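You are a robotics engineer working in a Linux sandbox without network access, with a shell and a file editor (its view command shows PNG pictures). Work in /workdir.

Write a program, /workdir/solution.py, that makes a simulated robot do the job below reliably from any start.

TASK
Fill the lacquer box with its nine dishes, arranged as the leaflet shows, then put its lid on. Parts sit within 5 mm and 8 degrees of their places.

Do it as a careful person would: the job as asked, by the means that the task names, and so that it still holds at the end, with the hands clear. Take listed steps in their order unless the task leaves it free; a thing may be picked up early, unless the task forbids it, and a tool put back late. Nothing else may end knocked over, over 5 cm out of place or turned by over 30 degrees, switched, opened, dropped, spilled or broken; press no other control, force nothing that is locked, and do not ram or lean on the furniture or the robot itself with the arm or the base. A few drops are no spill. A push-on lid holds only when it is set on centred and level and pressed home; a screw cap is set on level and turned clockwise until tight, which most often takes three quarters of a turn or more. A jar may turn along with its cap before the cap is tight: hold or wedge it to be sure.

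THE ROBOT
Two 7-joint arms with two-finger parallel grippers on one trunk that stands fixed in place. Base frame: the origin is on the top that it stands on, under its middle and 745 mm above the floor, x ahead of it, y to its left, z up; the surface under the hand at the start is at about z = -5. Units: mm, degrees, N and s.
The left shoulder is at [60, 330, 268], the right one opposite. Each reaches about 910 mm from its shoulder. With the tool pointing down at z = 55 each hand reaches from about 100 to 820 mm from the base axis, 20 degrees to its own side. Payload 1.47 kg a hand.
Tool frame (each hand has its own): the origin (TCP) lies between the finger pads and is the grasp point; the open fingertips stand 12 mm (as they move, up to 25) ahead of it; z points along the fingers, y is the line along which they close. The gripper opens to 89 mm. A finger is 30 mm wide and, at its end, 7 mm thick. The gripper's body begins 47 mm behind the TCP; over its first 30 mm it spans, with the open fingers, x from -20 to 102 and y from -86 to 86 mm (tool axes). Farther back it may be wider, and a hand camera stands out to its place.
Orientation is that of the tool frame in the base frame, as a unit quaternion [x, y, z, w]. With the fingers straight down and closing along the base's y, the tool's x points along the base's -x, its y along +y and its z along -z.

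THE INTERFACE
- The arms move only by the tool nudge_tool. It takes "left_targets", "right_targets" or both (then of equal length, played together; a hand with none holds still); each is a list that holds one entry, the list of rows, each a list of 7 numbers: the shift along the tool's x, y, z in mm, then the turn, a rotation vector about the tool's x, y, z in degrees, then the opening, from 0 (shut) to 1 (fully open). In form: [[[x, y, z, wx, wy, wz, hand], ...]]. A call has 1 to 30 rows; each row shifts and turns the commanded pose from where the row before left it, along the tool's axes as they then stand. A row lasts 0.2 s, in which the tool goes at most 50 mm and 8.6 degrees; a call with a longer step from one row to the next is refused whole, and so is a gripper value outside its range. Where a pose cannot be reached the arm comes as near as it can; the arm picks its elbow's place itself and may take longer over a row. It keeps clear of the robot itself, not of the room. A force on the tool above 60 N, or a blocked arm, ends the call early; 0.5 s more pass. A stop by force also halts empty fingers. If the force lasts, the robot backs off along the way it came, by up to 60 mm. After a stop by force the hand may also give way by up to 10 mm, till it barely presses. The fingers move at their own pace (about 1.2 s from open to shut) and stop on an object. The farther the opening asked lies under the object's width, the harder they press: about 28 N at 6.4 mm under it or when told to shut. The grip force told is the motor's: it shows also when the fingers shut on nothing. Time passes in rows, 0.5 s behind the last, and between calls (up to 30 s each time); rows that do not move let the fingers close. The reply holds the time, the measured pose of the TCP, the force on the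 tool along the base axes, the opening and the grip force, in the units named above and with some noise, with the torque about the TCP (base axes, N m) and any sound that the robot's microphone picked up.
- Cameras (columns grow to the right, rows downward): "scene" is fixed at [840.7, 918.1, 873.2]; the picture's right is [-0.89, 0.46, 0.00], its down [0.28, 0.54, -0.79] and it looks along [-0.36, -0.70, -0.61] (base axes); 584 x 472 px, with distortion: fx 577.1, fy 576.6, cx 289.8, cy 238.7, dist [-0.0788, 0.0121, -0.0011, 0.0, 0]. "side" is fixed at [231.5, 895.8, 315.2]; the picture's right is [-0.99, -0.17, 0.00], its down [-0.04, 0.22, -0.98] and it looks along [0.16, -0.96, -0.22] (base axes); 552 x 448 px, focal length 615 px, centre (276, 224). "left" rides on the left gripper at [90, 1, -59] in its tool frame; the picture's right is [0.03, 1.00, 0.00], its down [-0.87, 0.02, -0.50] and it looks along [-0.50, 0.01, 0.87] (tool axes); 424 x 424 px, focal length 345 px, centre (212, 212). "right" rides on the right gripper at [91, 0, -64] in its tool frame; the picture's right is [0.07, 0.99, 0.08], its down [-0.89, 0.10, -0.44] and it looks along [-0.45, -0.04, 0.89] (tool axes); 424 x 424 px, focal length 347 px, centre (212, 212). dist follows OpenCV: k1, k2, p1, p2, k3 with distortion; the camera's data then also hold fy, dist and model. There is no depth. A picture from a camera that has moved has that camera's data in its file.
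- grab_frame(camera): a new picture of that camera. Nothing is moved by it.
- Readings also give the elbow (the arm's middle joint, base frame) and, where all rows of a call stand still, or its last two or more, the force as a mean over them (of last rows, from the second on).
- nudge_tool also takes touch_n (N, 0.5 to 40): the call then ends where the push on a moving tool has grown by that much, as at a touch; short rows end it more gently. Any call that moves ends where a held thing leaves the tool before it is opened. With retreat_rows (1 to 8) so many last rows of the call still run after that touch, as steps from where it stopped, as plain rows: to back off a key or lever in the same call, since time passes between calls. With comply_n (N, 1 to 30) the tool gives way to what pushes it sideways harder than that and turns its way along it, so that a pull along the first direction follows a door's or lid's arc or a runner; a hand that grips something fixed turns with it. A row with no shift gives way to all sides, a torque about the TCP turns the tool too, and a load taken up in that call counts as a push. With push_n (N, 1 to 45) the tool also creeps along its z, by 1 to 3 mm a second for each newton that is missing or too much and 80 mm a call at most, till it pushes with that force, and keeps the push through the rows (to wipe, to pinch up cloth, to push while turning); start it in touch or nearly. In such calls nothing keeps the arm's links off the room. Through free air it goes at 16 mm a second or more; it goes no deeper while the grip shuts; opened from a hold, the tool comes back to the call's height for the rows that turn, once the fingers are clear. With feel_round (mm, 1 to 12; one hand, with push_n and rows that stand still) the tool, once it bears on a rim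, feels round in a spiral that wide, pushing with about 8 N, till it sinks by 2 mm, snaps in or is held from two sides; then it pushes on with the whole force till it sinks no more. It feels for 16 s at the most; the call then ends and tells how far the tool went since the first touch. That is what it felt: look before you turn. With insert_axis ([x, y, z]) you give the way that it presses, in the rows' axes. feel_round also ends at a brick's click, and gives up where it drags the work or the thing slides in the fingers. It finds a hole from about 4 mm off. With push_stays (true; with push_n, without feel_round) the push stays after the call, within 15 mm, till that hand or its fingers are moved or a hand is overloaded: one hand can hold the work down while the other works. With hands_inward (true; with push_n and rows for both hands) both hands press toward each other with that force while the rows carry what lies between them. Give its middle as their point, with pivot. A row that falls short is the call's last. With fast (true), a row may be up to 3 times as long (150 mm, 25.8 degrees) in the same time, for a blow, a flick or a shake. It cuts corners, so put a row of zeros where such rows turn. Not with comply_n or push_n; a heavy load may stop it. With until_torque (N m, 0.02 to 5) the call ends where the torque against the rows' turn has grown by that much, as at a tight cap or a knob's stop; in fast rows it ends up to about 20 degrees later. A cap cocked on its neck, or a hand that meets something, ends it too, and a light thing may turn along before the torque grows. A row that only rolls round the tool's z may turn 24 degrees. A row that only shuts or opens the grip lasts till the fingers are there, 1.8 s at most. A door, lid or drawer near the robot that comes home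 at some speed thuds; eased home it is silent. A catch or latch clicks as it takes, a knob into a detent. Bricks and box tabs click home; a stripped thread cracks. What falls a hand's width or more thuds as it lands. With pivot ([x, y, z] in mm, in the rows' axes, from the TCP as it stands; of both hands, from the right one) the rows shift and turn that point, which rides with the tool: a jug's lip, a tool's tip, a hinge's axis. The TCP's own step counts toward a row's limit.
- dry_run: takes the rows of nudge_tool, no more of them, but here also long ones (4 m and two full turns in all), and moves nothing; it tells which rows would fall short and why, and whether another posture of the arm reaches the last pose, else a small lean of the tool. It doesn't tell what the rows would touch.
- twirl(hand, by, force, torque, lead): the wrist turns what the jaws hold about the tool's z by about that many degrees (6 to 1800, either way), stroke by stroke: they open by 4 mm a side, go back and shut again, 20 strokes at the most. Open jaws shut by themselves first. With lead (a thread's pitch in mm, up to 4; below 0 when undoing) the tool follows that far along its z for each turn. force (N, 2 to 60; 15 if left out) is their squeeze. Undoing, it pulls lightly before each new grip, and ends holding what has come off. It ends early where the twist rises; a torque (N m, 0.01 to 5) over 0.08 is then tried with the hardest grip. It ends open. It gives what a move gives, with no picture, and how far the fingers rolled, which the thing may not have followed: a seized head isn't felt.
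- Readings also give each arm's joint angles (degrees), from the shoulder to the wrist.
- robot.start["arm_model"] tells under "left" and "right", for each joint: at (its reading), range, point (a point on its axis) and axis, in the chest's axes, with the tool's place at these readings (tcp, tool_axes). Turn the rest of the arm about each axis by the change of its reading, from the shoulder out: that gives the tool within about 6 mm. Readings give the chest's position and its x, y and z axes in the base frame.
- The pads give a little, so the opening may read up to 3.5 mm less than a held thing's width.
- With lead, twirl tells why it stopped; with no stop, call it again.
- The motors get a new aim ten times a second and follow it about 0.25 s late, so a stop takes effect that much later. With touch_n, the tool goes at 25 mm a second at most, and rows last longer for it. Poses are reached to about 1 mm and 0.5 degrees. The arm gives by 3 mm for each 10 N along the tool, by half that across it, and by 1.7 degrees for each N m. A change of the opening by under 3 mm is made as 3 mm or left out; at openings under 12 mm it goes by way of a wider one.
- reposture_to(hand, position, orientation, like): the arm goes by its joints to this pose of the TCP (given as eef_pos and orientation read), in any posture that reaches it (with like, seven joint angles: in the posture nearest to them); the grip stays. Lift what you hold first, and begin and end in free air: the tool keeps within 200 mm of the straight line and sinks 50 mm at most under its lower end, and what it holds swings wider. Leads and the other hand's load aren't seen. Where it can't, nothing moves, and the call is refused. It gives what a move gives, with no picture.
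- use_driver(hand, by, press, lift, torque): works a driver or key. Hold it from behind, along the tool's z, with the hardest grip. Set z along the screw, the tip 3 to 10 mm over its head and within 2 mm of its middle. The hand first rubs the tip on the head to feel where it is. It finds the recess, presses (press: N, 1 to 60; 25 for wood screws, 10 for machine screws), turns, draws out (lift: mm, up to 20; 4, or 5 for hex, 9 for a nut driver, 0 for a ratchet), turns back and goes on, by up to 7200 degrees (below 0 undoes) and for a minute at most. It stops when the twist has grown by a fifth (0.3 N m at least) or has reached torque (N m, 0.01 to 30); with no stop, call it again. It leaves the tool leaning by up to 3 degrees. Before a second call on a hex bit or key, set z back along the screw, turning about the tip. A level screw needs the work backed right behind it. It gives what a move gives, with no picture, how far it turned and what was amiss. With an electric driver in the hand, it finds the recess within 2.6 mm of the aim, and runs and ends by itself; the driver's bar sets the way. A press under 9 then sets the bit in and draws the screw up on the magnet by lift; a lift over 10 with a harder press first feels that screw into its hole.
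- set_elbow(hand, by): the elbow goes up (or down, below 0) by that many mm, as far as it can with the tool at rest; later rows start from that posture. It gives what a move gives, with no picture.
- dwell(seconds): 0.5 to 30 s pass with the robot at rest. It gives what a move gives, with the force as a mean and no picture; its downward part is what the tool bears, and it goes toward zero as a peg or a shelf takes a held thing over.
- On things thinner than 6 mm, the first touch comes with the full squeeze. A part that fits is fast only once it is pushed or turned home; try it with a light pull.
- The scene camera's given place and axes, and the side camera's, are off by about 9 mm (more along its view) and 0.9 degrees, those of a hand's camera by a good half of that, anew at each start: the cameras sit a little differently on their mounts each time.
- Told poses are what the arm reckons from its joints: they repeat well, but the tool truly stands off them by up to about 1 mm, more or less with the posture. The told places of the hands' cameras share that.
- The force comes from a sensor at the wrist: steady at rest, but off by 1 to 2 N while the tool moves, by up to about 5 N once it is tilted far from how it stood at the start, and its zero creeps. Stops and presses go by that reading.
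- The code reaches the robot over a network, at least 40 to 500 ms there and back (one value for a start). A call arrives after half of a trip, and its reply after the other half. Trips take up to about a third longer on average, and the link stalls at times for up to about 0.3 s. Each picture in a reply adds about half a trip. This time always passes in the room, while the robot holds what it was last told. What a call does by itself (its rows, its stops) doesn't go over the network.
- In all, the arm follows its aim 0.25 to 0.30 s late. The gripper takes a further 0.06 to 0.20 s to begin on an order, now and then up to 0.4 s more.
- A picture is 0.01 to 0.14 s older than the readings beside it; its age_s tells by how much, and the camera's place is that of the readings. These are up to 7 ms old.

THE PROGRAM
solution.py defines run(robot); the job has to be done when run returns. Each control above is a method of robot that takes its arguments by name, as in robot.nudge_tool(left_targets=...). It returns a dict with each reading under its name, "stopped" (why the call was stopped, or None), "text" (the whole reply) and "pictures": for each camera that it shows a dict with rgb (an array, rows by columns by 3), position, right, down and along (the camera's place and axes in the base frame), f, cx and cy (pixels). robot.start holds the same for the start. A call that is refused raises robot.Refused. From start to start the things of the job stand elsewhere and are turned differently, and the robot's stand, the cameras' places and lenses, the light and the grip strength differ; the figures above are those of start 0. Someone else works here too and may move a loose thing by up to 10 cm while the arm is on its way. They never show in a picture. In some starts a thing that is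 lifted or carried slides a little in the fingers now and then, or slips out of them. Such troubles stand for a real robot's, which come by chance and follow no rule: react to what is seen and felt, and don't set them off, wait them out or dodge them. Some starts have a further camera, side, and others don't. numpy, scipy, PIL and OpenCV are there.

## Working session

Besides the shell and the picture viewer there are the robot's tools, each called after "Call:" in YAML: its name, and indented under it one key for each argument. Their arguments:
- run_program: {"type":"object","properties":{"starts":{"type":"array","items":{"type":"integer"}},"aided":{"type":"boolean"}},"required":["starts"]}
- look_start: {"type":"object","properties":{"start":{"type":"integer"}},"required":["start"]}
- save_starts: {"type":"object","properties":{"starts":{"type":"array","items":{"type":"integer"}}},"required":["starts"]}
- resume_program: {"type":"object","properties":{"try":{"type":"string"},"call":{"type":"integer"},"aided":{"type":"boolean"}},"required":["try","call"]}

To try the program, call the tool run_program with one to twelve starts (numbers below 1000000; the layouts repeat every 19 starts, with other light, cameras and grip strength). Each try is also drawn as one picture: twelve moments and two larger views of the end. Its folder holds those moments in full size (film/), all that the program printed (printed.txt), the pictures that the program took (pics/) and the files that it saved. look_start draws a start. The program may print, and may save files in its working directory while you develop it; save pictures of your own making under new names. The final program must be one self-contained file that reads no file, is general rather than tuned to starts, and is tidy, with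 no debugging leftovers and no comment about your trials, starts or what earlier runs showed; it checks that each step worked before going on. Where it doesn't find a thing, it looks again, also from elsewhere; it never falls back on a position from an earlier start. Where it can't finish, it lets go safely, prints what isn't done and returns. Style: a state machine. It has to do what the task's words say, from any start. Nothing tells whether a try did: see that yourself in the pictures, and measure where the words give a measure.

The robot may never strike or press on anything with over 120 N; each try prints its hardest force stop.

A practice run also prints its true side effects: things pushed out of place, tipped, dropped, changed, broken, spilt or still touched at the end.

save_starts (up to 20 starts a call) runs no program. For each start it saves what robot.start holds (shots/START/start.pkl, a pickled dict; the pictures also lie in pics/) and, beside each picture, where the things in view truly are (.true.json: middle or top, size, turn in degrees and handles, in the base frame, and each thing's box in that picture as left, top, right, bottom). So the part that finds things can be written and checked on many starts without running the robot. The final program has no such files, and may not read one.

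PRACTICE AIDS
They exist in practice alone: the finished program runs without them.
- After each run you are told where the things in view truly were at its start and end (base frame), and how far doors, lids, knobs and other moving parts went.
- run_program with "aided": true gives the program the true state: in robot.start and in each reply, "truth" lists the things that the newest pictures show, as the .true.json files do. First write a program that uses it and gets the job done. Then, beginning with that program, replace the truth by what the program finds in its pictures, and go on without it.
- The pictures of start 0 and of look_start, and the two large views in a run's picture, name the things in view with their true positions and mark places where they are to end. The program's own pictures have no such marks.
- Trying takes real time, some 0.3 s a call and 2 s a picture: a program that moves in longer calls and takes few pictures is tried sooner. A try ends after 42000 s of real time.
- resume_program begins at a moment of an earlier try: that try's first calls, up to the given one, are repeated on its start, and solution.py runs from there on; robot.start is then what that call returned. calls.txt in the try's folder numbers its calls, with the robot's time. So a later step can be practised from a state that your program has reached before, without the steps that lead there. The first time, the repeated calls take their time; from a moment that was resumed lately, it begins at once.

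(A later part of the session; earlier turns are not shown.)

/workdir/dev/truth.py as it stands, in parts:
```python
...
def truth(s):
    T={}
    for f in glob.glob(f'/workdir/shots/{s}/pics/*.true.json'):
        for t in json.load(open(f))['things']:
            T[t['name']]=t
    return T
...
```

```bash
cd /workdir && cat src/60_job.py
```

```text
# ---------------------------------------------------------------- the job

class State(Enum):
    SURVEY = auto()
    CALIBRATE = auto()
    READ_LEAFLET = auto()
    SEARCH = auto()
    CHOOSE = auto()
    APPROACH = auto()
    GRIP = auto()
    CARRY = auto()
    ALIGN = auto()
    LOWER = auto()
    RELEASE = auto()
    RECOVER = auto()
    INSPECT = auto()
    FINISH = auto()
    END = auto()


class Job:
    """The state machine: each state is the method of that name, which returns the next state."""

    STATIONS = ((-29, 265), (65, 300), (10, 450), (-65, 270))
    VISITS = {State.SURVEY: 4, State.CALIBRATE: 4, State.SEARCH: 20, State.CHOOSE: 80}
    TRIES_PER_PART, TRIES_TO_LOWER = 8, 7

    def __init__(self, robot):
        self.rig = Rig(robot)
        self.table = Table(self.rig)
        self.views = []
        self.part = self.transfer = None
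        self.tries, self.failed = Counter(), defaultdict(set)
        self.visits = Counter()
        self.blocked = 0

    def run(self):
        state = State.SURVEY
        while state is not State.END:
            self.visits[state] += 1
            if self.visits[state] > self.VISITS.get(state, np.inf):
                state = State.FINISH
            state = getattr(self, state.name.lower())()

    # ---- moving and looking

    def space(self, arm, load=None):
        return Space(self.table.obstacles(load) + self.rig.solids(arm))

    def balls(self, arm, load=None):
        """A hand and its load as balls in the tool's axes."""
        if not load:
            return hand_balls(max(arm.gap, arm.asked_gap))
        points = load.at(np.linalg.inv(self.transfer.hold)).points(load.shape.edges[::3, 0])
        return np.vstack([hand_balls(self.transfer.width), np.pad(points, ((0, 0), (0, 1)))])

    def travel(self, arm, goal, load=None):
        """Take a hand, with its load if it has one, to a pose; tells whether it got there."""
        space, balls = self.space(arm, load), self.balls(arm, load)
        for retry in range(3):
            routes = itertools.islice(Routes(arm, arm.tool, goal, space, balls), 0, 30, 2)
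            route = next((route for route in routes if not retry or arm.can_follow(route[:16])), None)
            if route is None or (load and not self.holding()):
                break
            if arm.follow(route, space, balls):
                return True
        return False

    def roomy(self, arm, goal):
        return self.space(arm).clearance(hand_balls(FULL_GAP), goal) > 20 and arm.reaches(goal)

    def park(self, arm):
        for swing, roll in itertools.product((60, 40, 80, 20, 0), (-90, 90, -135, 135)):
            goal = arm.pose_at(swing * arm.side, 260, 330, roll * arm.side)
            if not arm.parked and self.roomy(arm, goal) and self.travel(arm, goal):
                arm.home = goal

    def look_at(self, arm, target, heading, distance, pitch=0.0):
        """A view of a point, from the side nearest to a heading that the hand can get to."""
        arm.asked_gap = FULL_GAP
        for turn in sorted(range(-160, 181, 20), key=abs):
            goal = viewpoint(target, heading + turn, distance, pitch)
            if self.roomy(arm, goal) and self.travel(arm, goal):
                return [arm.look()]
        return []

    def look_around(self, swing, radius):
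        """Views all round from a station high above the table, by each hand on its own side."""
        views = []
        for arm in self.rig.arms:
            arm.asked_gap = FULL_GAP
            self.travel(arm, arm.pose_at(swing * arm.side, radius, 430, -144 * arm.side))
        for arm, roll in itertools.product(self.rig.arms, range(-144, 145, 72)):
            goal = arm.pose_at(swing * arm.side, radius, 430, roll * arm.side)
            if self.roomy(arm, goal) and self.travel(arm, goal):
                views.append(arm.look())
        return views

    def arm_for(self, point):
        """The hand best placed to work at a point; the other one makes room."""
        arm = min(self.rig.arms, key=lambda arm: abs(apart(arm.base, point) - 430) + 150 * arm.parked)
        self.park(self.rig.other(arm))
        return arm

    # ---- the part in the hand

    @property
    def goal(self):
        """The pose at which the part is to be set down."""
        return self.table.box.pose @ self.transfer.target if self.transfer.final else self.transfer.target

    def above_goal(self, height, shift=(0, 0, 0)):
        return frame(UP * height + shift) @ self.goal @ self.transfer.hold

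    def lifted(self, grip):
        return raised(grip, CUP_HEIGHT if self.part in self.table.in_box() else 15)

    def hover_height(self):
        if not self.transfer.final:
            return 25.0
        return (CUP_HEIGHT if self.part.shape is LID else DISH_HEIGHT) * self.part.size + 20

    def holding(self):
        """Whether the part is still between the fingers; its pose is kept with the hand's."""
        arm = self.transfer.arm
        self.part.pose = arm.tool @ np.linalg.inv(self.transfer.hold)
        return arm.gap > arm.asked_gap + 2.5

    # ---- states

    def survey(self):
        """Find the leaflet and the box."""
        self.views = self.look_around(*self.STATIONS[(self.visits[State.SURVEY] - 1) // 2 * 2])
        leaflet, contrast = find_leaflet(self.views, Chart((450, 0), (550, 800), 8), self.table.level)
        if contrast < 0.22:
            return State.SURVEY
        self.table.leaflet = leaflet
        self.table.find_box(self.views)
        return State.CALIBRATE if self.table.box else State.SURVEY

    def calibrate(self):
        """Look at the box from several sides with each hand, to correct its camera's mount."""
        box = self.table.box
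        rounds = ((120, 260, 22), (60, 300, -15), (0, 330, 0), (-60, 260, 22), (-120, 300, -15))
        for arm in self.rig.arms:
            if arm.mount.calibrated:
                continue
            self.park(self.rig.other(arm))
            for roll, distance, pitch in rounds:
                heading = bearing(box.position - arm.base) + roll * arm.side
                self.views += self.look_at(arm, box.position, heading, distance, pitch)
            if not calibrate(box, [view for view in self.views if view.mount is arm.mount]):
                return State.SURVEY
        return State.READ_LEAFLET

    def read_leaflet(self):
        """Read the arrangement until it is clear from two views more than any other reading."""
        leaflet = self.table.leaflet
        for turn in (0, 25, -25, 50, None):
            rings = Counter(filter(None, (read_ring(leaflet, view) for view in self.views)))
            for ring, votes in rings.items():
                if 2 * votes - rings.total() >= 2:
                    self.table.arrange(ring)
                    self.table.find_parts(self.views)
                    return State.SEARCH
            if turn is not None:
                drawing = leaflet.points(*Leaflet.RING)
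                heading = yaw_of(leaflet.pose) + 180 + turn
                self.views += self.look_at(self.arm_for(drawing), drawing, heading, 330, -15)
        print("The leaflet could not be read.")
        return State.FINISH

    def search(self):
        """Look for missing parts where they last were, then all over the table."""
        table = self.table
        for name in list(table.lost):
            views = []
            for turn, distance in ((0, 330), (110, 300), (-110, 380)):
                if name not in table.lost:
                    break
                spot = table.lost[name].position * [1, 1, 0]
                arm = self.arm_for(spot)
                views += self.look_at(arm, spot, bearing(spot - arm.base) + turn, distance, 8)
                if views and apart(spot, table.box.position) < 200:
                    table.follow_box(views)
                table.find_parts(views)
                if name in table.lost and len(views) > 1:
                    table.find_fallen(name, views)
        for station in self.STATIONS[0 if table.lost else 1:]:
            if table.missing():
                table.find_parts(self.look_around(*station))
        if table.missing():
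            print("Not found:", ", ".join(table.missing()))
            return State.FINISH
        if self.visits[State.SEARCH] == 1:
            table.compare_dishes()
        return State.CHOOSE

    def choose(self):
        """Take the next part in the leaflet's order, but first any that lies wrongly in the box."""
        table = self.table
        strays = sorted(table.in_box(), key=lambda part: -part.position[2])
        waiting = [part for part in strays + [table.parts[name] for name in table.places]
                   if not table.seated(part.name)]
        if not waiting:
            return State.FINISH
        self.part = part = waiting[0]
        planner = Planner(self.rig, table, part, self.failed[part.name])
        self.transfer = planner.direct() or planner.relay()
        if not self.transfer or self.tries[part.name] > self.TRIES_PER_PART:
            print(f"Found no way to put the {part.name} in its place.")
            return State.FINISH
        return State.APPROACH

    def approach(self):
        """Go above the part, see exactly where it is and check that the arm can go on from there."""
        part, transfer, arm = self.part, self.transfer, self.transfer.arm
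        self.park(self.rig.other(arm))
        grip = part.pose @ frame(yaw=transfer.turn) @ transfer.hold
        hover = self.above_goal(self.hover_height())
        space = self.space(arm, part)
        route = next(iter(Routes(arm, self.lifted(grip), hover, space, self.balls(arm, part))), None)
        arm.asked_gap = np.clip(transfer.width + 20, 70, FULL_GAP)
        if route and self.travel(arm, standoff(grip, space, hand_balls(transfer.width + 8))):
            if not self.table.follow_part(part, [arm.look()], [10, 10, 0, 0, 0, 8]):
                self.table.forget(part)
                return State.SEARCH
            if arm.can_follow([grip, *route, self.above_goal(0)]):
                part.pose = part.pose @ frame(yaw=transfer.turn)
                return State.GRIP
        self.failed[part.name].add(transfer.key)
        return State.CHOOSE

    def grip(self):
        """Lower the fingers round the part, stopping at any touch, and close them on it."""
        part, arm, width = self.part, self.transfer.arm, self.transfer.width
        self.tries[part.name] += 1
        grip, space = part.pose @ self.transfer.hold, self.space(arm, part)
        gaps = [gap for gap in (width + 12, width + 16) if space.clearance(hand_balls(gap), grip) > 3]
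        arm.asked_gap = min(max(gaps, default=width + 8), FULL_GAP)
        away = unit((standoff(grip, space, hand_balls(width + 8)) - grip)[:3, 3])
        if arm.move(frame(40 * away) @ grip, pace=12) and arm.move(grip, pace=4, touch_n=4):
            arm.set_gap(width - 9)
            if abs(arm.gap - width) < 4:
                self.failed.clear()
                self.blocked = 0
                return State.CARRY
        self.table.forget(part)
        return State.RECOVER

    def carry(self):
        """Lift the part and bring it above its goal."""
        arm = self.transfer.arm
        arrived = (arm.move(self.lifted(arm.tool), pace=8)
                   and self.travel(arm, self.above_goal(self.hover_height()), self.part))
        if not self.holding():
            self.table.forget(self.part)
            return State.RECOVER
        return State.ALIGN if arrived else self.set_aside()

    def set_aside(self):
        """Give up the present goal for the nearest free spot on the table."""
        arm, part = self.transfer.arm, self.part
        self.tries[part.name] += 1
        spots = [spot for spot in self.table.free_spots(part) if 240 < apart(spot, arm.base) < 650
                 and apart(spot, self.goal[:3, 3]) > 60]
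        if not spots or self.tries[part.name] > self.TRIES_PER_PART + 2:
            arm.move(raised(arm.tool, self.table.level - part.position[2] - 5), pace=3, touch_n=3)
            self.table.forget(part)
            return State.RECOVER
        spot = min(spots, key=lambda spot: apart(spot, part.position))
        swung = bearing(spot - arm.base) - bearing(part.position - arm.base)
        self.transfer = replace(self.transfer, target=frame(spot, yaw_of(part.pose) + swung), final=False)
        self.blocked = 0
        return State.CARRY

    def align(self):
        """See how the part now lies in the fingers, and where the box now is."""
        part, table, arm = self.part, self.table, self.transfer.arm
        view = arm.look()
        pinched = np.abs(self.transfer.hold[:3, 1]) > 0.7
        seen = refit(part, [view], np.r_[np.where(pinched, 1, [8, 8, 15]), np.where(pinched, 14, 0.7)])
        if seen.quality > 0.3:
            part.pose = seen.pose
            self.transfer.hold = np.linalg.inv(seen.pose) @ arm.tool
        if not self.transfer.final:
            return State.LOWER
        if part.shape is not LID:
            box = fit(table.box, [view], [2.5, 2.5, 0, 0, 0, 1], table.solids(table.box))
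            if box.quality > CONFIRMED and np.abs(difference(box.pose, table.box.pose)).max() < 3:
                table.move_box(box, part)
                return State.LOWER
        helper, before = self.rig.other(arm), table.box.pose
        found = False
        for turn in (40, -40):
            heading = bearing(helper.base - table.box.position) + turn * helper.side
            found = found or table.follow_box(self.look_at(helper, table.box.position, heading, 470, -18), part)
        if not found or apart(before[:3, 3], table.box.position) > 10:
            self.park(helper)
            return State.CARRY if found else self.set_aside()
        return State.LOWER

    def lower(self):
        """Feel the way down where there is most room, slide into the place and set the part down."""
        part, arm = self.part, self.transfer.arm
        hover = self.hover_height()
        first = second = direction(137.0 * self.blocked) * min(0.7 * max(self.blocked - 1, 0), 2.5)
        if self.transfer.final and part.shape is not LID:
            outline = part.at(self.goal).points(Shape(part.shape.outline, 0, 0, 2.0).edges[:, 0])
            first = second = first + self.table.way_in(part, outline)
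            if part.shape is DISH:
                inward = -self.goal[:3, 0]
                second = first + inward * max(5.0 - first @ inward, 0)
        entry = hover - 16
        path = [(entry, first), (entry - 11, first), (entry - 16, second), (2.5, second)]
        path = path if self.transfer.final else [(2.5, first)]
        free = all(arm.move(*[self.above_goal(*point) for point in points], pace=3, touch_n=3)
                   for points in (path[:1], path[1:]) if points)
        if free:
            arm.move(self.above_goal(2.0, second * (part.shape is LID)), pace=2)
            arm.move(raised(arm.tool, -8), pace=1, touch_n=6 if part.shape is LID else 3)
        if not self.holding():
            self.table.forget(part)
            return State.RECOVER
        if free or part.position[2] - self.goal[2, 3] < 4:
            return State.RELEASE
        self.blocked += 1
        arm.move(raised(arm.tool, self.goal[2, 3] + hover - part.position[2]), pace=8)
        if not self.holding():
            self.table.forget(part)
            return State.RECOVER
        return State.ALIGN if self.blocked < self.TRIES_TO_LOWER else self.set_aside()

    def release(self):
        """Open the fingers a little and draw them out straight up."""
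        part, arm = self.part, self.transfer.arm
        part.pose = frame([*part.position[:2], self.goal[2, 3]], yaw_of(part.pose))
        arm.set_gap(self.transfer.width + 8)
        arm.move(raised(arm.tool, 45), pace=12)
        return State.INSPECT

    def recover(self):
        """Let go of whatever is between the fingers and back off."""
        arm = self.transfer.arm
        arm.set_gap(max(arm.gap + 4, self.transfer.width + 8))
        arm.move(standoff(arm.tool, Space(self.rig.solids(arm)), self.balls(arm)), pace=15)
        return State.SEARCH

    def inspect(self):
        """Look at the box and measure all that is in it or on it."""
        table, lid = self.table, self.table.parts[LID_NAME]
        arm = self.arm_for(table.box.position)
        closed = apart(lid.position, table.box.position) < BOX_FOOT
        doubtful = [lid] if closed else table.in_box()
        for turn, distance in ((0, 255), (100, 400)):
            views = self.look_at(arm, table.box.position + UP * 20, yaw_of(arm.tool) + turn, distance, 12)
            if closed or table.follow_box(views):
                reach = [5, 5, 16, 5, 5, 4] if closed else [4, 4, 0, 0, 0, 5]
                doubtful = [part for part in doubtful if not table.follow_part(part, views, reach)]
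                if not doubtful:
                    return State.CHOOSE
        for part in doubtful:
            table.forget(part)
        return State.SEARCH

    def finish(self):
        """Take the hands clear and tell what is not done."""
        for arm in self.rig.arms:
            arm.asked_gap = FULL_GAP
            self.park(arm)
        undone = [name for name in SHAPES if not self.table.seated(name)]
        print("Not in place: " + ", ".join(undone) if undone else "The box is filled and its lid is on.")
        return State.END


def run(robot):
    Job(robot).run()
```

```bash
cd /workdir && cat dev/build.sh dev/ed.py dev/trace.py dev/hooks.py dev/sm.py dev/calls.py dev/exp5.py dev/off.py dev/plantest.py dev/replay.py dev/wire.py; ls runs | tail -30; ls shots | head -50
```

```text
#!/bin/bash
# build.sh [extra files]: concatenates src parts (and extras) into solution.py
cd /workdir
python - "$@" <<'P'
import sys,glob
parts=[open(f).read().strip('\n') for f in sorted(glob.glob('src/*.py'))+sys.argv[1:]]
open('solution.py','w').write('\n\n\n'.join(parts)+'\n')
compile(open('solution.py').read(),'solution.py','exec')
P
def sub(f,a,b,n=1):
    f='/workdir/src/'+{'head':'00_head','geo':'10_geometry','vis':'20_vision','arm':'30_arm','table':'40_table','plan':'50_plan','job':'60_job'}[f]+'.py' if '/' not in f else f
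    s=open(f).read(); assert s.count(a)>=1,(f,a); assert n==0 or s.count(a)==n,(s.count(a),a); open(f,'w').write(s.replace(a,b))
def between(f,a,z,b):
    f='/workdir/src/'+{'head':'00_head','geo':'10_geometry','vis':'20_vision','arm':'30_arm','table':'40_table','plan':'50_plan','job':'60_job'}[f]+'.py'
    s=open(f).read(); i=s.index(a); j=s.index(z,i+1) if z else len(s); open(f,'w').write(s[:i]+b+s[j:])
# ======== development tracing
_NAMES={'apricot dish':'dried apricot dish','berry dish':'berry sweet dish','ginkgo dish':'ginkgo nut dish','jujube dish':'jujube dish','pollen dish':'pine pollen sweet dish','rice dish':'rice puff dish','sesame dish':'black sesame sweet dish','walnut dish':'walnut dish','pine nut cup':'pine nut cup','lid':'lacquer box lid','':'lacquer box base'}
_out=print; _CUR={}; _FITS=[]; _NOTES=[]
_fit=fit
def fit(thing,views,reach,solids=()):
    r=_fit(thing,views,reach,solids); c=r.at(r.pose); c.quality=r.quality; c.reach=reach; c.truth=dict(_CUR.get('truth',{})); c.state=_CUR.get('state'); _FITS.append((c,list(views),solids,thing.at(thing.pose))); return r
def _terr(job,t):
    T=getattr(job.rig.robot,'truth',{}).get(_NAMES[t.name])
    if not T: return ''
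    d=difference(frame([*T['centre'][:2],T['foot_top_z'][0]],T['yaw']),t.pose); d[5]=wrap(yaw_of(t.pose)-T['yaw'],t.shape.period); return f"terr{d[[0,1,2,5]]}"+(f"tilt{T['tilt']}" if T['tilt'] else '')
def _serr(job,t):
    P=job.table.box.pose@job.table.places[t.name]; d=difference(P,t.pose); return np.r_[d[:3],wrap(yaw_of(t.pose)-yaw_of(P),t.shape.period),tilt_of(t.pose)]
def _wrap_state(name):
    f=getattr(Job,name)
    def g(s):
        import time
        _CUR.update(truth=s.rig.robot.truth,state=name)
        n=len(_FITS); t0=time.process_time(); h0=s.transfer.hold if s.transfer else None; _NOTES.clear()
        r=f(s); q=' '.join(f'{x[0].name[:2]}{x[0].quality:.2f}' for x in _FITS[n:][:14]); x=''; T=s.table
        if name=='calibrate': x=f"k {T.box.size:.3f} {_terr(s,T.box)}"
        if name=='search': q=''; x=' '.join(f'{p.name[:3]}{p.position[:2].astype(int)}' for p in T.parts.values() if not T.seated(p.name))
        if name=='choose' and r is State.APPROACH: x=f"== {s.part.name} {s.transfer.key} tilt {tilt_of(s.part.pose):.0f}"
        if name=='approach': x=_terr(s,s.part)
        if name=='grip': x=f'gap {s.transfer.arm.gap-s.transfer.width:.1f}'
        if name=='align': x=f"slid{difference(np.linalg.inv(h0),np.linalg.inv(s.transfer.hold))} {_terr(s,s.part)} box {_terr(s,T.box)}"
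        if name=='lower': x=f'{_serr(s,s.part)}'
        if name=='inspect': x=f"{_serr(s,s.part)} {_terr(s,s.part)} worst {max([0]+[np.linalg.norm(_serr(s,p)[:3]) for p in T.in_box()]):.1f}"
        if _NOTES or (name,r.name) not in(('release','INSPECT'),('grip','CARRY'),('carry','ALIGN')): _out(f"{len(s.rig.robot.log)-1} {s.rig.readings['time']:.0f}s {name}>{r.name[:5]} {q} {x} {' '.join(_NOTES)}"+(f' cpu{time.process_time()-t0:.0f}' if time.process_time()-t0>3 else ''))
        return r
    setattr(Job,name,g)
for _s in State:
    if _s is not State.END: _wrap_state(_s.name.lower())
_move=Arm.move
def _m(s,*p,**k):
    r=_move(s,*p,**k)
    if not r:
        st=s.rig.readings['stopped']; d=difference(s.tool,p[-1])
        _NOTES.append(f"touch{d[2]:.1f}" if st and 'as was asked' in st else f"!{s.name} short{d} at{s.polar(p[-1])} {st[:70] if st else s.rig.readings['text'].split('(row')[-1][:45] if 'out of reach' in s.rig.readings['text'] else ''}")
    return r
Arm.move=_m
_travel=Job.travel
def _r(s,arm,b,*x,**k):
    r=_travel(s,arm,b,*x,**k)
    if not r: _NOTES.append(f'!notravel {arm.name} {arm.polar(arm.tool).round()}>{arm.polar(b).round()}')
    return r
Job.travel=_r


# ======== development hooks (not part of the final program)
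import pickle as _pk, time as _time, traceback as _tb
np.set_printoptions(precision=1, suppress=True, linewidth=200)
class _Log:
    def __init__(s, robot):
        s._r = robot; s.start = robot.start; s.Refused = robot.Refused; s.log = [('start', {}, dict(robot.start))]; s.truth = {}
        s._t(robot.start)
    def _t(s, r):
        for t in r.get('truth') or []: s.truth[t['name']] = t
    def __getattr__(s, n):
        f = getattr(s._r, n)
        def g(**k):
            try: r = f(**k)
            except s.Refused as e:
                s.log.append((n, k, 'REFUSED ' + str(e))); print('REFUSED', n, str(e)[:150]); raise
            s.log.append((n, k, dict(r))); s._t(r); return r
        return g
_run = run
def run(robot):
    global _out
    L = _Log(robot); _f = open('trace.txt', 'w'); _out = lambda s: print(s, file=_f, flush=True)
    try: _run(L)
    except Exception: print(_tb.format_exc()[-400:])
    finally: _pk.dump(L.log, open('log.pkl', 'wb'))
"""summary of traces: only the unusual lines"""
import sys,glob,re
NORMAL={'survey>CALIB','read_leaflet>SEARC','approach>GRIP','align>LOWER','lower>RELEA','inspect>CHOOS','choose>FINIS','finish>END','choose>APPRO','calibrate>READ_'}
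for d in sorted(glob.glob(f'/workdir/runs/{sys.argv[1]}*')):
    try: L=open(d+'/trace.txt').read().splitlines()
    except FileNotFoundError: print(d,'no trace'); continue
    print('##',d.split('/')[-1],L[-1].split()[1],'picks',sum('==' in l for l in L),open(d+'/printed.txt').read().strip()[-110:].replace('\n',' | '))
    first=True; n=0
    for l in L:
        t=l.split()[2]; q=[float(x) for x in re.findall(r'(?<![\[\d.-])(?:[a-z]{2}| )(0\.\d\d) ',l)]
        odd=t not in NORMAL or '!' in l or 'False' in l
        if t=='search>CHOOS' and first: odd='!' in l; first=False
        m=re.search(r'slid\[(.*?)\]',l)
        if m and max(abs(float(x)) for x in m[1].split())>2: odd=True
        for m in re.findall(r'terr\[(.*?)\]',l):
            if max(abs(float(x)) for x in m.split())>2.4: odd=True
        if odd:
            n+=1
            if n<=int(sys.argv[2] if len(sys.argv)>2 else 8): print('  ',re.sub(r' +',' ',l)[:210])
import pickle,numpy as np,sys,re
np.set_printoptions(precision=0,suppress=True,linewidth=200)
def show(run,a,b):
    L=pickle.load(open(f'/workdir/runs/{run}/log.pkl','rb'))
    for i in range(a,min(b,len(L))):
        n,k,r=L[i]
        if isinstance(r,str): print(i,n,r[:200]); continue
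        if n=='dry_run': print(i,n,re.sub(r'(\d+, )+','..',r['text'])); continue
        if n in('grab_frame','dwell','start'): print(i,n,k); continue
        arm=[x for x in('left','right') if f'{x}_targets' in k or k.get('hand')==x][0]
        print(i,n[:5],arm[0],len(k.get(f'{arm}_targets',[[]])[0]),np.array(r[f'{arm}_eef_pos']),np.array(r[f'{arm}_joint angles']),'g',r[f'{arm}_finger_gap'],np.array(r[f'{arm}_contact_force']),(r['stopped'] or '')[:70], *re.findall(r'\(row \d+: (.*?);',r['text']))
show(sys.argv[1],int(sys.argv[2]),int(sys.argv[3]))
# practice only: drop parts on purpose and save what the search then sees
_carry=Job.carry; _D=[]; _G=set(); _R={}
def _c(s):
    rng=_R.setdefault('r',np.random.default_rng(int(s.table.box.size*1e5))); first=_R.setdefault('n',rng.integers(1,6))
    T=s.table
    if not s.transfer.final or sum(T.seated(n) for n in T.places)<first: return _carry(s)
    arm=s.transfer.arm; arm.move(s.lifted(arm.tool),pace=8)
    for _ in range(100):
        spot=T.box.position+direction(rng.uniform(0,360))*rng.uniform(20,125)
        if all(apart(spot,T.parts[n].position)>85 for n in _G): break
    g=s.above_goal(s.hover_height()); g[:2,3]=spot[:2]; g=g@frame(yaw=rng.uniform(-30,30)); d=direction(rng.uniform(0,360))
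    s.travel(arm,frame(-d*30)@g,s.part); arm.asked_gap=s.transfer.width+12
    arm.move(frame(d*30)@g,pace=20); s.holding(); T.forget(s.part); _R['job']=s
    return State.RECOVER
Job.carry=_c
_seated=Table.seated
Table.seated=lambda s,n:n in _G or n==LID_NAME or _seated(s,n)
def _ff(s,name,views):
    if len(views)<3: return
    import pickle
    t=_R['job'].rig.robot.truth[_NAMES[name]]
    pack=lambda p:(p.name,p.pose,p.size)
    _D.append(dict(name=name,truth=t,lost=pack(s.lost[name]),parts=[pack(p) for p in s.parts.values()],box=pack(s.box),leaflet=(s.leaflet.pose,s.leaflet.width),places=s.places,
        views=[dict(v.__dict__,rgb=v.rgb.astype(np.uint8),mount=v.mount.error) for v in views]))
    pickle.dump(_D,open('drops.pkl','wb'))
    s.add(s.lost[name].at(frame([*t['centre'][:2],t['foot_top_z'][1]-SHAPES[name].height],t['yaw'])),name); _G.add(name)
Table.find_fallen=_ff
"""offline helpers: load the src parts and saved shots"""
import sys,glob,pickle,os,time
sys.path.insert(0,'/workdir/dev')
for f in sorted(glob.glob('/workdir/src/*.py')): exec(compile(open(f).read(),f,'exec'))
from truth import truth
from mont import mont
np.set_printoptions(precision=2,suppress=True,linewidth=170)
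def shape_of(n): return DISH if 'dish' in n else CUP if 'cup' in n else BOX if 'base' in n else LID if 'box lid' in n else None
def true_things(T,k=None):
    if isinstance(T,list): T={t['name']:t for t in T}
    k=k or np.mean([T[n]['size'][0]/d for n,d in(('lacquer box base',208),('lacquer box lid',203)) if n in T])
    out={}
    for n,t in T.items():
        s=shape_of(n)
        if s: out[n]=Thing(s,frame([*t['centre'][:2],t['foot_top_z'][0]],t['yaw']),k,n)
    return out
def draw(view,things,scale=2,solids=(),flip=True,gamma=.75):
    im=cv2.resize((255*(view.rgb[...,::-1]/255)**gamma).astype(np.uint8),None,fx=scale,fy=scale,interpolation=cv2.INTER_CUBIC)
    for t in things:
        for tr in traces_of(t,[view],list(solids)+[s for o in things if o is not t for s in o.solids()]):
            w=tr.match(np.zeros(6),1.2)[1]
            for q,ww in zip(tr.pixels,w): cv2.circle(im,tuple((((q+.5)*scale-.5)*16).astype(int)),18,(0,255,0) if ww>.4 else (255,80,255),-1,cv2.LINE_AA,4)
    return im[::-1,::-1].copy() if flip else im
class Fake:
    class Refused(Exception): pass
    def __init__(s,st): s.start=st
    def grab_frame(s,camera): return {'pictures':{camera:s.pic}}
def old_views(path,n):
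    S=pickle.load(open(path,'rb')); st=pickle.load(open(f'/workdir/shots/{n}/start.pkl','rb'))
    rig=Rig(Fake(st)); V=[]
    for s in S:
        if s['cam']=='scene': continue
        rig.readings=s['reading']; rig.robot.pic=s; a=rig.arms[s['cam']=='right']; v=a.look(); v.tag=s['tag']; v.cam=s['cam']; v.truth=s['truth']; V.append(v)
    return V
def old_survey(n): return old_views(f'/workdir/runs/008_start{n}/shots.pkl',n)
def log_views(path):
    L=pickle.load(open(glob.glob(f'/workdir/runs/{path}/log.pkl')[0],'rb')); rig=Rig(Fake(L[0][2])); V=[]; T={}
    for i,(n,k,r) in enumerate(L):
        if isinstance(r,str): continue
        for t in r.get('truth') or []: T[t['name']]=t
        if 'left_eef_pos' in r: rig.readings=r
        if n=='grab_frame' and k['camera'] in('left','right'):
            c=k['camera']; rig.robot.pic=r['pictures'][c]; a=rig.arms[c=='right']; v=a.look(); v.i=i; v.cam=c; v.truth=dict(T); v.tool=a.tool; v.gap=a.gap; V.append(v)
    return V
def calibrated(path):
    """survey views with calibrated mounts, true things"""
    if isinstance(path,int): V=old_survey(path); T=truth(path); C=V
    else: V=log_views(path); T=V[19].truth; C=V[10:20]
    TT=true_things(T); b=TT['lacquer box base']; out=[]
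    for cam in('left','right'):
        g=b.at(b.pose); S=[(v,fit(g,[v],[25,25,25,1.5,1.5,3])) for v in C if v.cam==cam]
        S=[(v,f) for v,f in S if f.quality>.5 and traces_of(f,[v])[0].count>100]
        if S: q=calibrate(g,S); out.append((cam,len(S),round(float(q),2),difference(b.pose,g.pose)[[0,1,2,5]],round(float(g.size-b.size),3)))
    return V,T,TT,out
def true_leaflet(T):
    t=T['lacquer box leaflet']; yaw=t['yaw']+90; p=np.array(t['centre'])-direction(yaw)*t['size'][1]/2; p[2]=t['foot_top_z'][0]
    return Leaflet(frame(p,yaw),t['size'][0])
"""plans every layout offline from the true places"""
from off import *
exec(open('trace.py').read().split('\n')[1])
RING=('sesame dish','apricot dish','ginkgo dish','rice dish','jujube dish','walnut dish','berry dish','pollen dish')
def setup(s):
    j=Job(Fake(pickle.load(open(f'/workdir/shots/{s}/start.pkl','rb')))); T=truth(s); TT=true_things(T); t=j.table
    t.leaflet=true_leaflet(T); t.box=TT['lacquer box base']; t.box.name=''
    for n in SHAPES:
        if _NAMES[n] in TT: t.add(TT[_NAMES[n]],n)
        else: print('no truth',n)
    t.arrange(RING); j.rig.readings=dict(j.rig.readings); t.missing=lambda:[]
    return j
def put(j,a,pose):
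    R=j.rig.readings; R[f'{a.name}_eef_pos']=pose[:3,3]; R[f'{a.name}_orientation']=Rotation.from_matrix(pose[:3,:3]).as_quat(); R[f'{a.name}_joint angles']=a.chain.posture(pose)
def go(j,a,g):
    r=next(iter(Routes(a,a.tool,g,j.space(a),j.balls(a))),None)
    if r: put(j,a,g)
    return bool(r)
def simulate(j):
    t=j.table; j.travel=lambda a,g:go(j,a,g); out=[]
    for a in j.rig.arms: a.home=np.eye(4); put(j,a,a.pose_at(-29*a.side,265,430,0))
    for a in j.rig.arms: j.park(a)
    for _ in range(70):
        t0=time.time()
        if j.choose() is not State.APPROACH: break
        tr,p=j.transfer,j.part; a=tr.arm; a.look=lambda:None; a.can_follow=lambda x:True; t.follow_part=lambda *x:True
        j.rig.readings[f'{a.name}_finger_gap']=70
        if j.approach() is not State.GRIP: out.append(f'x{p.name[:3]}'); continue
        j.tries[p.name]+=1; j.failed.clear()
        if not tr.final: out.append(f"{p.name[:3]}:{a.name[0]}{tr.key[3]}{'C' if tr.width>66 else ''}")
        p.pose=j.goal; put(j,a,j.above_goal(60))
        if time.time()-t0>3: out.append(f'({time.time()-t0:.0f}s)')
    return all(t.seated(n) for n in t.parts),' '.join(out)
if __name__=='__main__':
    for s in map(int,sys.argv[1:]) if sys.argv[1:] else range(19): print(s,*simulate(setup(s)))
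"""replay a logged run through the current src (must make the same calls)"""
import sys,glob,pickle
sys.path.insert(0,'/workdir/dev')
import off
from off import *
exec(compile(open('/workdir/dev/trace.py').read(),'trace','exec'),off.__dict__)
class End(Exception): pass
class Replay:
    class Refused(Exception): pass
    def __init__(s,path,upto=10**9):
        s.L=pickle.load(open(glob.glob(f'/workdir/runs/{path}/log.pkl')[0],'rb')); s.start=s.L[0][2]; s.log=[s.L[0]]; s.truth={}; s.upto=upto
    def __getattr__(s,n):
        def g(**k):
            i=len(s.log)
            if i>=len(s.L) or i>s.upto or s.L[i][0]!=n: raise End(f'{i} {n}')
            s.log.append(s.L[i]); r=s.L[i][2]
            if isinstance(r,str): raise s.Refused(r)
            for t in r.get('truth') or []: s.truth[t['name']]=t
            return r
        return g
def replay(path,upto=10**9,quiet=True):
    import io,contextlib
    j=off.Job(Replay(path,upto))
    try:
        with contextlib.redirect_stdout(io.StringIO() if quiet else sys.stdout): j.run()
    except End as e: print('replay ended',e)
    return j
def crop(view,things,centre,half,scale,solids=(),gamma=.6,dots=True):
    im=draw(view,things if dots else [],scale,solids,flip=False,gamma=gamma); c=(view.project(centre)*scale).astype(int); h=half*scale
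    im=cv2.copyMakeBorder(im,h,h,h,h,0); c=np.clip(c,0,424*scale); return im[c[1]:c[1]+2*h,c[0]:c[0]+2*h][::-1,::-1].copy()
from replay import *
def wire(v,solids,scale=2):
    im=draw(v,[],scale,flip=False,gamma=.6)
    for s in solids:
        p=v.project(s)*scale
        if (np.abs(p)>5000).any(): continue
        cv2.polylines(im,[cv2.convexHull(p.astype(np.int32))],True,(0,255,0),1)
    return im
011_start27
011_start34
012_start32
013_start38
013_start39
013_start40
013_start41
013_start42
013_start43
013_start44
013_start45
014_start10
015_start39
015_start40
015_start41
015_start43
015_start45
015_start46
016_start21
016_start41
016_start45
016_start46
017_start46
018_start46
019_start47
019_start48
019_start49
019_start50
019_start52
019_start53
0
1
10
11
12
13
14
15
16
17
18
19
2
3
4
5
6
7
8
9
```

```bash
cd /workdir && ls shots/15 shots/15/pics runs/019_start53 runs/019_start53/film; cat runs/019_start53/trace.txt | cut -c1-400 | head -60; python - <<'P'
import sys; sys.path.insert(0,'dev')
from truth import truth
for s in range(19):
    T=truth(s)
    print(s,[(n,[round(x) for x in t['centre']],[round(x) for x in t['size']],round(t['yaw'])) for n,t in T.items() if not any(k in n for k in('dish','cup','lid','base'))])
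P
```

```text
runs/019_start53:
calls.txt
film
film.png
log.pkl
pics
printed.txt
solution.py
trace.txt

runs/019_start53/film:
00_0s.png
01_25s.png
02_51s.png
03_88s.png
04_127s.png
05_157s.png
06_196s.png
07_250s.png
08_314s.png
09_413s.png
10_512s.png
11_614s.png

shots/15:
pics
start.pkl

shots/15/pics:
000_left.json
000_left.png
000_left.true.json
000_right.json
000_right.png
000_right.true.json
000_scene.json
000_scene.png
000_scene.true.json
000_side.json
000_side.png
000_side.true.json
28 42s survey>CALIB   
66 114s calibrate>READ_ 0.83 0.67 0.69 0.84 0.83 0.76 0.84 0.81 0.76 0.81 0.76 0.00 0.87 0.80 k 1.047 terr[ 0.5 -0.2 -0.6  0.2]  cpu3
66 114s read_leaflet>SEARC 0.77 0.71 0.35 0.26 0.67 0.67 0.65 0.68 0.72 0.66 0.69 0.74 0.32 0.39   cpu7
66 114s search>CHOOS  pin[ 78 159] wal[540 298] juj[491 441] ses[ 166 -176] apr[222 -34] ber[418 316] gin[133  87] pol[488 195] ric[390 -50] 
66 114s choose>APPRO  == pollen dish ('left', 0, 90, 0, True) tilt 0 
75 144s approach>GRIP po0.78 po0.78 terr[ 0.4 -0.4 -0.6 -0.4] 
82 157s align>LOWER po0.86 po0.86 0.79 slid[ 0.3 -0.3  0.4 -0.5 -0.1 -0.3] terr[ 0.6 -0.8 -0.1 -0.2] box terr[ 0.   0.4 -0.6 -0.1] 
86 165s lower>RELEA  [ 0.6 -0.4  1.4  0.1  0.1] touch7.5
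90 171s inspect>CHOOS 0.75 0.75 po0.75 po0.75 [1.3 0.6 0.  0.2 0. ] terr[ 0.8  0.4 -1.7  0.1] worst 1.4 
90 171s choose>APPRO  == sesame dish ('left', 0, -90, -10, False) tilt 0 
94 176s approach>GRIP se0.91 se0.91 terr[ 0.5  0.1 -0.6 -0.5] 
101 188s align>LOWER se0.74 se0.74 slid[-0.2  0.6 -0.2  0.3  0.3 -0. ] terr[ 0.   0.8  0.2 -0.2] box terr[ 0.5  0.1 -0.6 -0.1] 
104 193s lower>RELEA  [  63.7  121.5   -7.4 -174.6    0.1] touch6.6
108 200s inspect>CHOOS 0.73 0.73 po0.62 po0.62 [  63.2  121.6   -7.9 -174.6    0. ] terr[-1.   0.2 -0.6  0.3] worst 1.4 
108 200s choose>APPRO  == sesame dish ('left', 0, 90, 0, True) tilt 0 
113 209s approach>GRIP se0.77 se0.77 terr[-0.4 -0.8 -0.6 -0.2] 
120 223s align>LOWER se0.75 se0.75 0.82 slid[ 0.6  0.   0.8 -0.8 -0.3 -0.2] terr[ 0.6 -0.3 -0.1 -0.8] box terr[ 0.   0.7 -0.6 -0.3] 
123 230s lower>ALIGN  [-4.  -1.4 54.   0.1  0.4] touch9.0
124 230s align>LOWER se0.21 se0.72 0.77 slid[-0.7 -1.5 -9.  -3.3  0.2 -0.3] terr[ 0.  -1.1  1.3 -0.5]tilt2 box terr[ 0.3  0.5 -0.6 -0.2] 
128 237s lower>RELEA  [ 0.   1.   1.6 -0.1  0.1] touch7.5
132 242s inspect>CHOOS 0.77 0.77 se0.72 se0.71 po0.64 po0.64 [ 0.9  1.5  0.  -0.3  0. ] terr[ 0.2  0.1 -1.7 -0.4] worst 1.7 
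132 242s choose>APPRO  == apricot dish ('left', 0, 90, 0, True) tilt 0 
136 250s approach>GRIP ap0.77 ap0.77 terr[ 0.4 -0.7 -0.6 -0.1] 
142 260s carry>RECOV   !left short[-0.5  0.   0.   0.   0.3 -0.1] at[-56.7 382.2  92.6 -18.    0.1   0. ] stopped in row 12 (left hand): the held thing left the tool; the comma !notravel left [-57. 384.  93. -18.   0.  -0.]>[-48. 367.  93.  41.  -0.   0.]
144 263s recover>SEARC   
146 266s search>CHOOS  pin[ 78 159] wal[540 298] juj[491 441] ber[418 316] gin[133  87] ric[390 -50] apr[266 -11] 
146 266s choose>APPRO  == apricot dish ('left', 0, 90, 0, True) tilt 0 
149 269s approach>GRIP ap0.75 ap0.75 terr[ 0.3 -0.8 -0.6 -0.4] 
155 280s align>LOWER ap0.75 ap0.76 0.67 slid[ 0.3  0.   1.3 -0.7  0.1  0.2] terr[ 0.8 -0.2 -0.1 -0.6] box terr[ 0.4  0.9 -0.6 -0.6] 
159 288s lower>RELEA  [ 0.9  0.9  2.2 -0.   0.2] touch7.9
163 294s inspect>CHOOS 0.79 0.79 se0.65 se0.65 po0.67 po0.68 ap0.74 ap0.74 [ 1.1  1.4  0.  -0.7  0. ] terr[ 0.5  0.4 -1.7 -0.7] worst 1.8 
163 294s choose>APPRO  == ginkgo dish ('right', 0, -90, 0, True) tilt 0 
174 315s approach>GRIP gi0.85 gi0.85 terr[ 0.9 -0.2 -0.6  0.2] 
182 331s align>LOWER gi0.71 gi0.77 0.87 slid[-0.4 -0.7 -1.5  0.1 -0.3  0.2] terr[ 0.1 -0.2  1.7 -0. ]tilt1 box terr[ 1.2  0.  -0.6  0.1] 
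186 339s lower>RELEA  [0.3 0.6 3.  0.1 0.3] touch8.0
190 345s inspect>CHOOS 0.75 0.75 se0.76 se0.74 gi0.80 gi0.70 po0.78 po0.78 ap0.79 ap0.79 [ 1.1  1.2  0.  -0.1  0. ] terr[ 0.2 -0.1 -1.7  0.2] worst 1.6 
190 345s choose>APPRO  == berry dish ('left', 0, -90, 0, True) tilt 0 
200 369s approach>GRIP be0.80 be0.79 terr[-0.1  0.1 -0.6 -0. ] 
207 386s carry>RECOV   
209 388s recover>SEARC   
315 583s search>FINIS  pin[ 78 159] wal[540 298] juj[491 441] ric[390 -50] !right short[-133.9   52.5   57.6    4.4    5.9  -39.4] at[-65. 300. 430. 144.  -0.   0.] stopped in row 8 (right hand): the force on the tool passed its limit  !right short[-91.4 -32.8  39.3   8.6   8.4  -1.2] at[-65. 300. 430. 144.  -0.   0.] stopped in row 7 (right hand): the force on the tool passed its limit  !right sh
325 614s finish>END   
0 [('lacquer box leaflet', [721, -132, 118], [389, 178, 246], -98)]
1 [('lacquer box leaflet', [642, -19, 122], [415, 190, 262], -109)]
2 [('lacquer box leaflet', [536, 265, 136], [449, 206, 284], -83), ('shed crock', [666, -263, 72], [138, 131, 157], -68)]
3 [('lacquer box leaflet', [609, 68, 123], [405, 186, 256], -84), ('shed crock', [701, -417, 74], [143, 136, 158], -64)]
4 [('lacquer box leaflet', [673, -132, 125], [411, 188, 259], -85)]
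5 [('lacquer box leaflet', [741, -71, 134], [446, 205, 282], -76)]
6 [('lacquer box leaflet', [731, -97, 118], [399, 183, 252], -86)]
7 [('lacquer box leaflet', [625, -58, 126], [400, 183, 252], -95)]
8 [('lacquer box leaflet', [611, 64, 129], [440, 202, 278], -62)]
9 [('lacquer box leaflet', [703, -134, 139], [445, 204, 281], -86)]
10 [('lacquer box leaflet', [684, -45, 137], [453, 208, 286], -102)]
11 [('lacquer box leaflet', [742, -168, 127], [417, 191, 263], -78)]
12 [('lacquer box leaflet', [733, -48, 117], [394, 181, 249], -75)]
13 [('lacquer box leaflet', [709, -26, 123], [402, 184, 254], -91), ('shed crock', [693, -557, 75], [147, 140, 156], -132)]
14 [('lacquer box leaflet', [680, -93, 135], [431, 198, 273], -100)]
15 [('lacquer box leaflet', [428, -235, 122], [406, 186, 256], -140)]
16 [('lacquer box leaflet', [660, -127, 117], [399, 183, 252], -97)]
17 [('lacquer box leaflet', [702, 39, 127], [426, 196, 269], -101), ('shed crock', [594, -417, 72], [135, 128, 160], -103)]
18 [('lacquer box leaflet', [680, -43, 124], [393, 180, 248], -89), ('shed crock', [678, -647, 76], [132, 126, 153], -33)]
```

```bash
cd /workdir && grep -n "search>FINIS" runs/019_start53/trace.txt | sed 's/!/\n!/g' | cut -c1-220; python - <<'P'
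import cv2,numpy as np
ims=[cv2.imread(f'shots/{s}/pics/000_scene.png') for s in range(19)]
ims=[cv2.resize(i,(400,320)) for i in ims]+[np.zeros((320,400,3),np.uint8)]
for s,i in enumerate(ims): cv2.putText(i,str(s),(5,25),0,0.9,(0,255,255),2)
cv2.imwrite('view/scenes.png',np.vstack([np.hstack(ims[r*5:r*5+5]) for r in range(4)]))
P
```

```text
41:315 583s search>FINIS  pin[ 78 159] wal[540 298] juj[491 441] ric[390 -50] 
!right short[-133.9   52.5   57.6    4.4    5.9  -39.4] at[-65. 300. 430. 144.  -0.   0.] stopped in row 8 (right hand): the force on the tool passed its limit  
!right short[-91.4 -32.8  39.3   8.6   8.4  -1.2] at[-65. 300. 430. 144.  -0.   0.] stopped in row 7 (right hand): the force on the tool passed its limit  
!right short[-71.3 -39.   35.5   8.3   8.5   6.4] at[-65. 300. 430. 144.  -0.   0.] stopped in row 4 (right hand): the force on the tool passed its limit  
!notravel right [-49. 212. 459. 134.  -7.  -8.]>[-65. 300. 430. 144.  -0.   0.] 
!right short[ 10.2 191.7  43.8   5.7  10.2 -26.1] at[-10. 450. 430. 144.  -0.   0.] stopped in row 7 (right hand): the force on the tool passed its limit  
!right short[  0.9 163.7  52.9   7.6  13.2 -22.8] at[-10. 450. 430. 144.  -0.   0.] stopped in row 4 (right hand): the force on the tool passed its limit  
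!right short[ -7.2 135.4  56.3   9.   14.9 -19.5] at[-10. 450. 430. 144.  -0.   0.] stopped in row 5 (right hand): the force on the tool passed its limit  
!notravel right [-21. 256. 456. 135. -11. -13.]>[-10. 450. 430. 144.  -0.   0.] 
!right short[ 235.8   82.4 -114.3   -2.8    9.6  -54.4] at[ 28.1 264.5 596.7 140.4  -4.7  -5.4] stopped in row 6 (right hand): the force on the tool passed its limit  
!right short[267.5  62.4 -94.1  -1.6   6.8 -62.4] at[ 34.1 269.1 587.6 140.8  -3.2  -3.1] stopped in row 4 (right hand): the force on the tool passed its limit  cpu10
```

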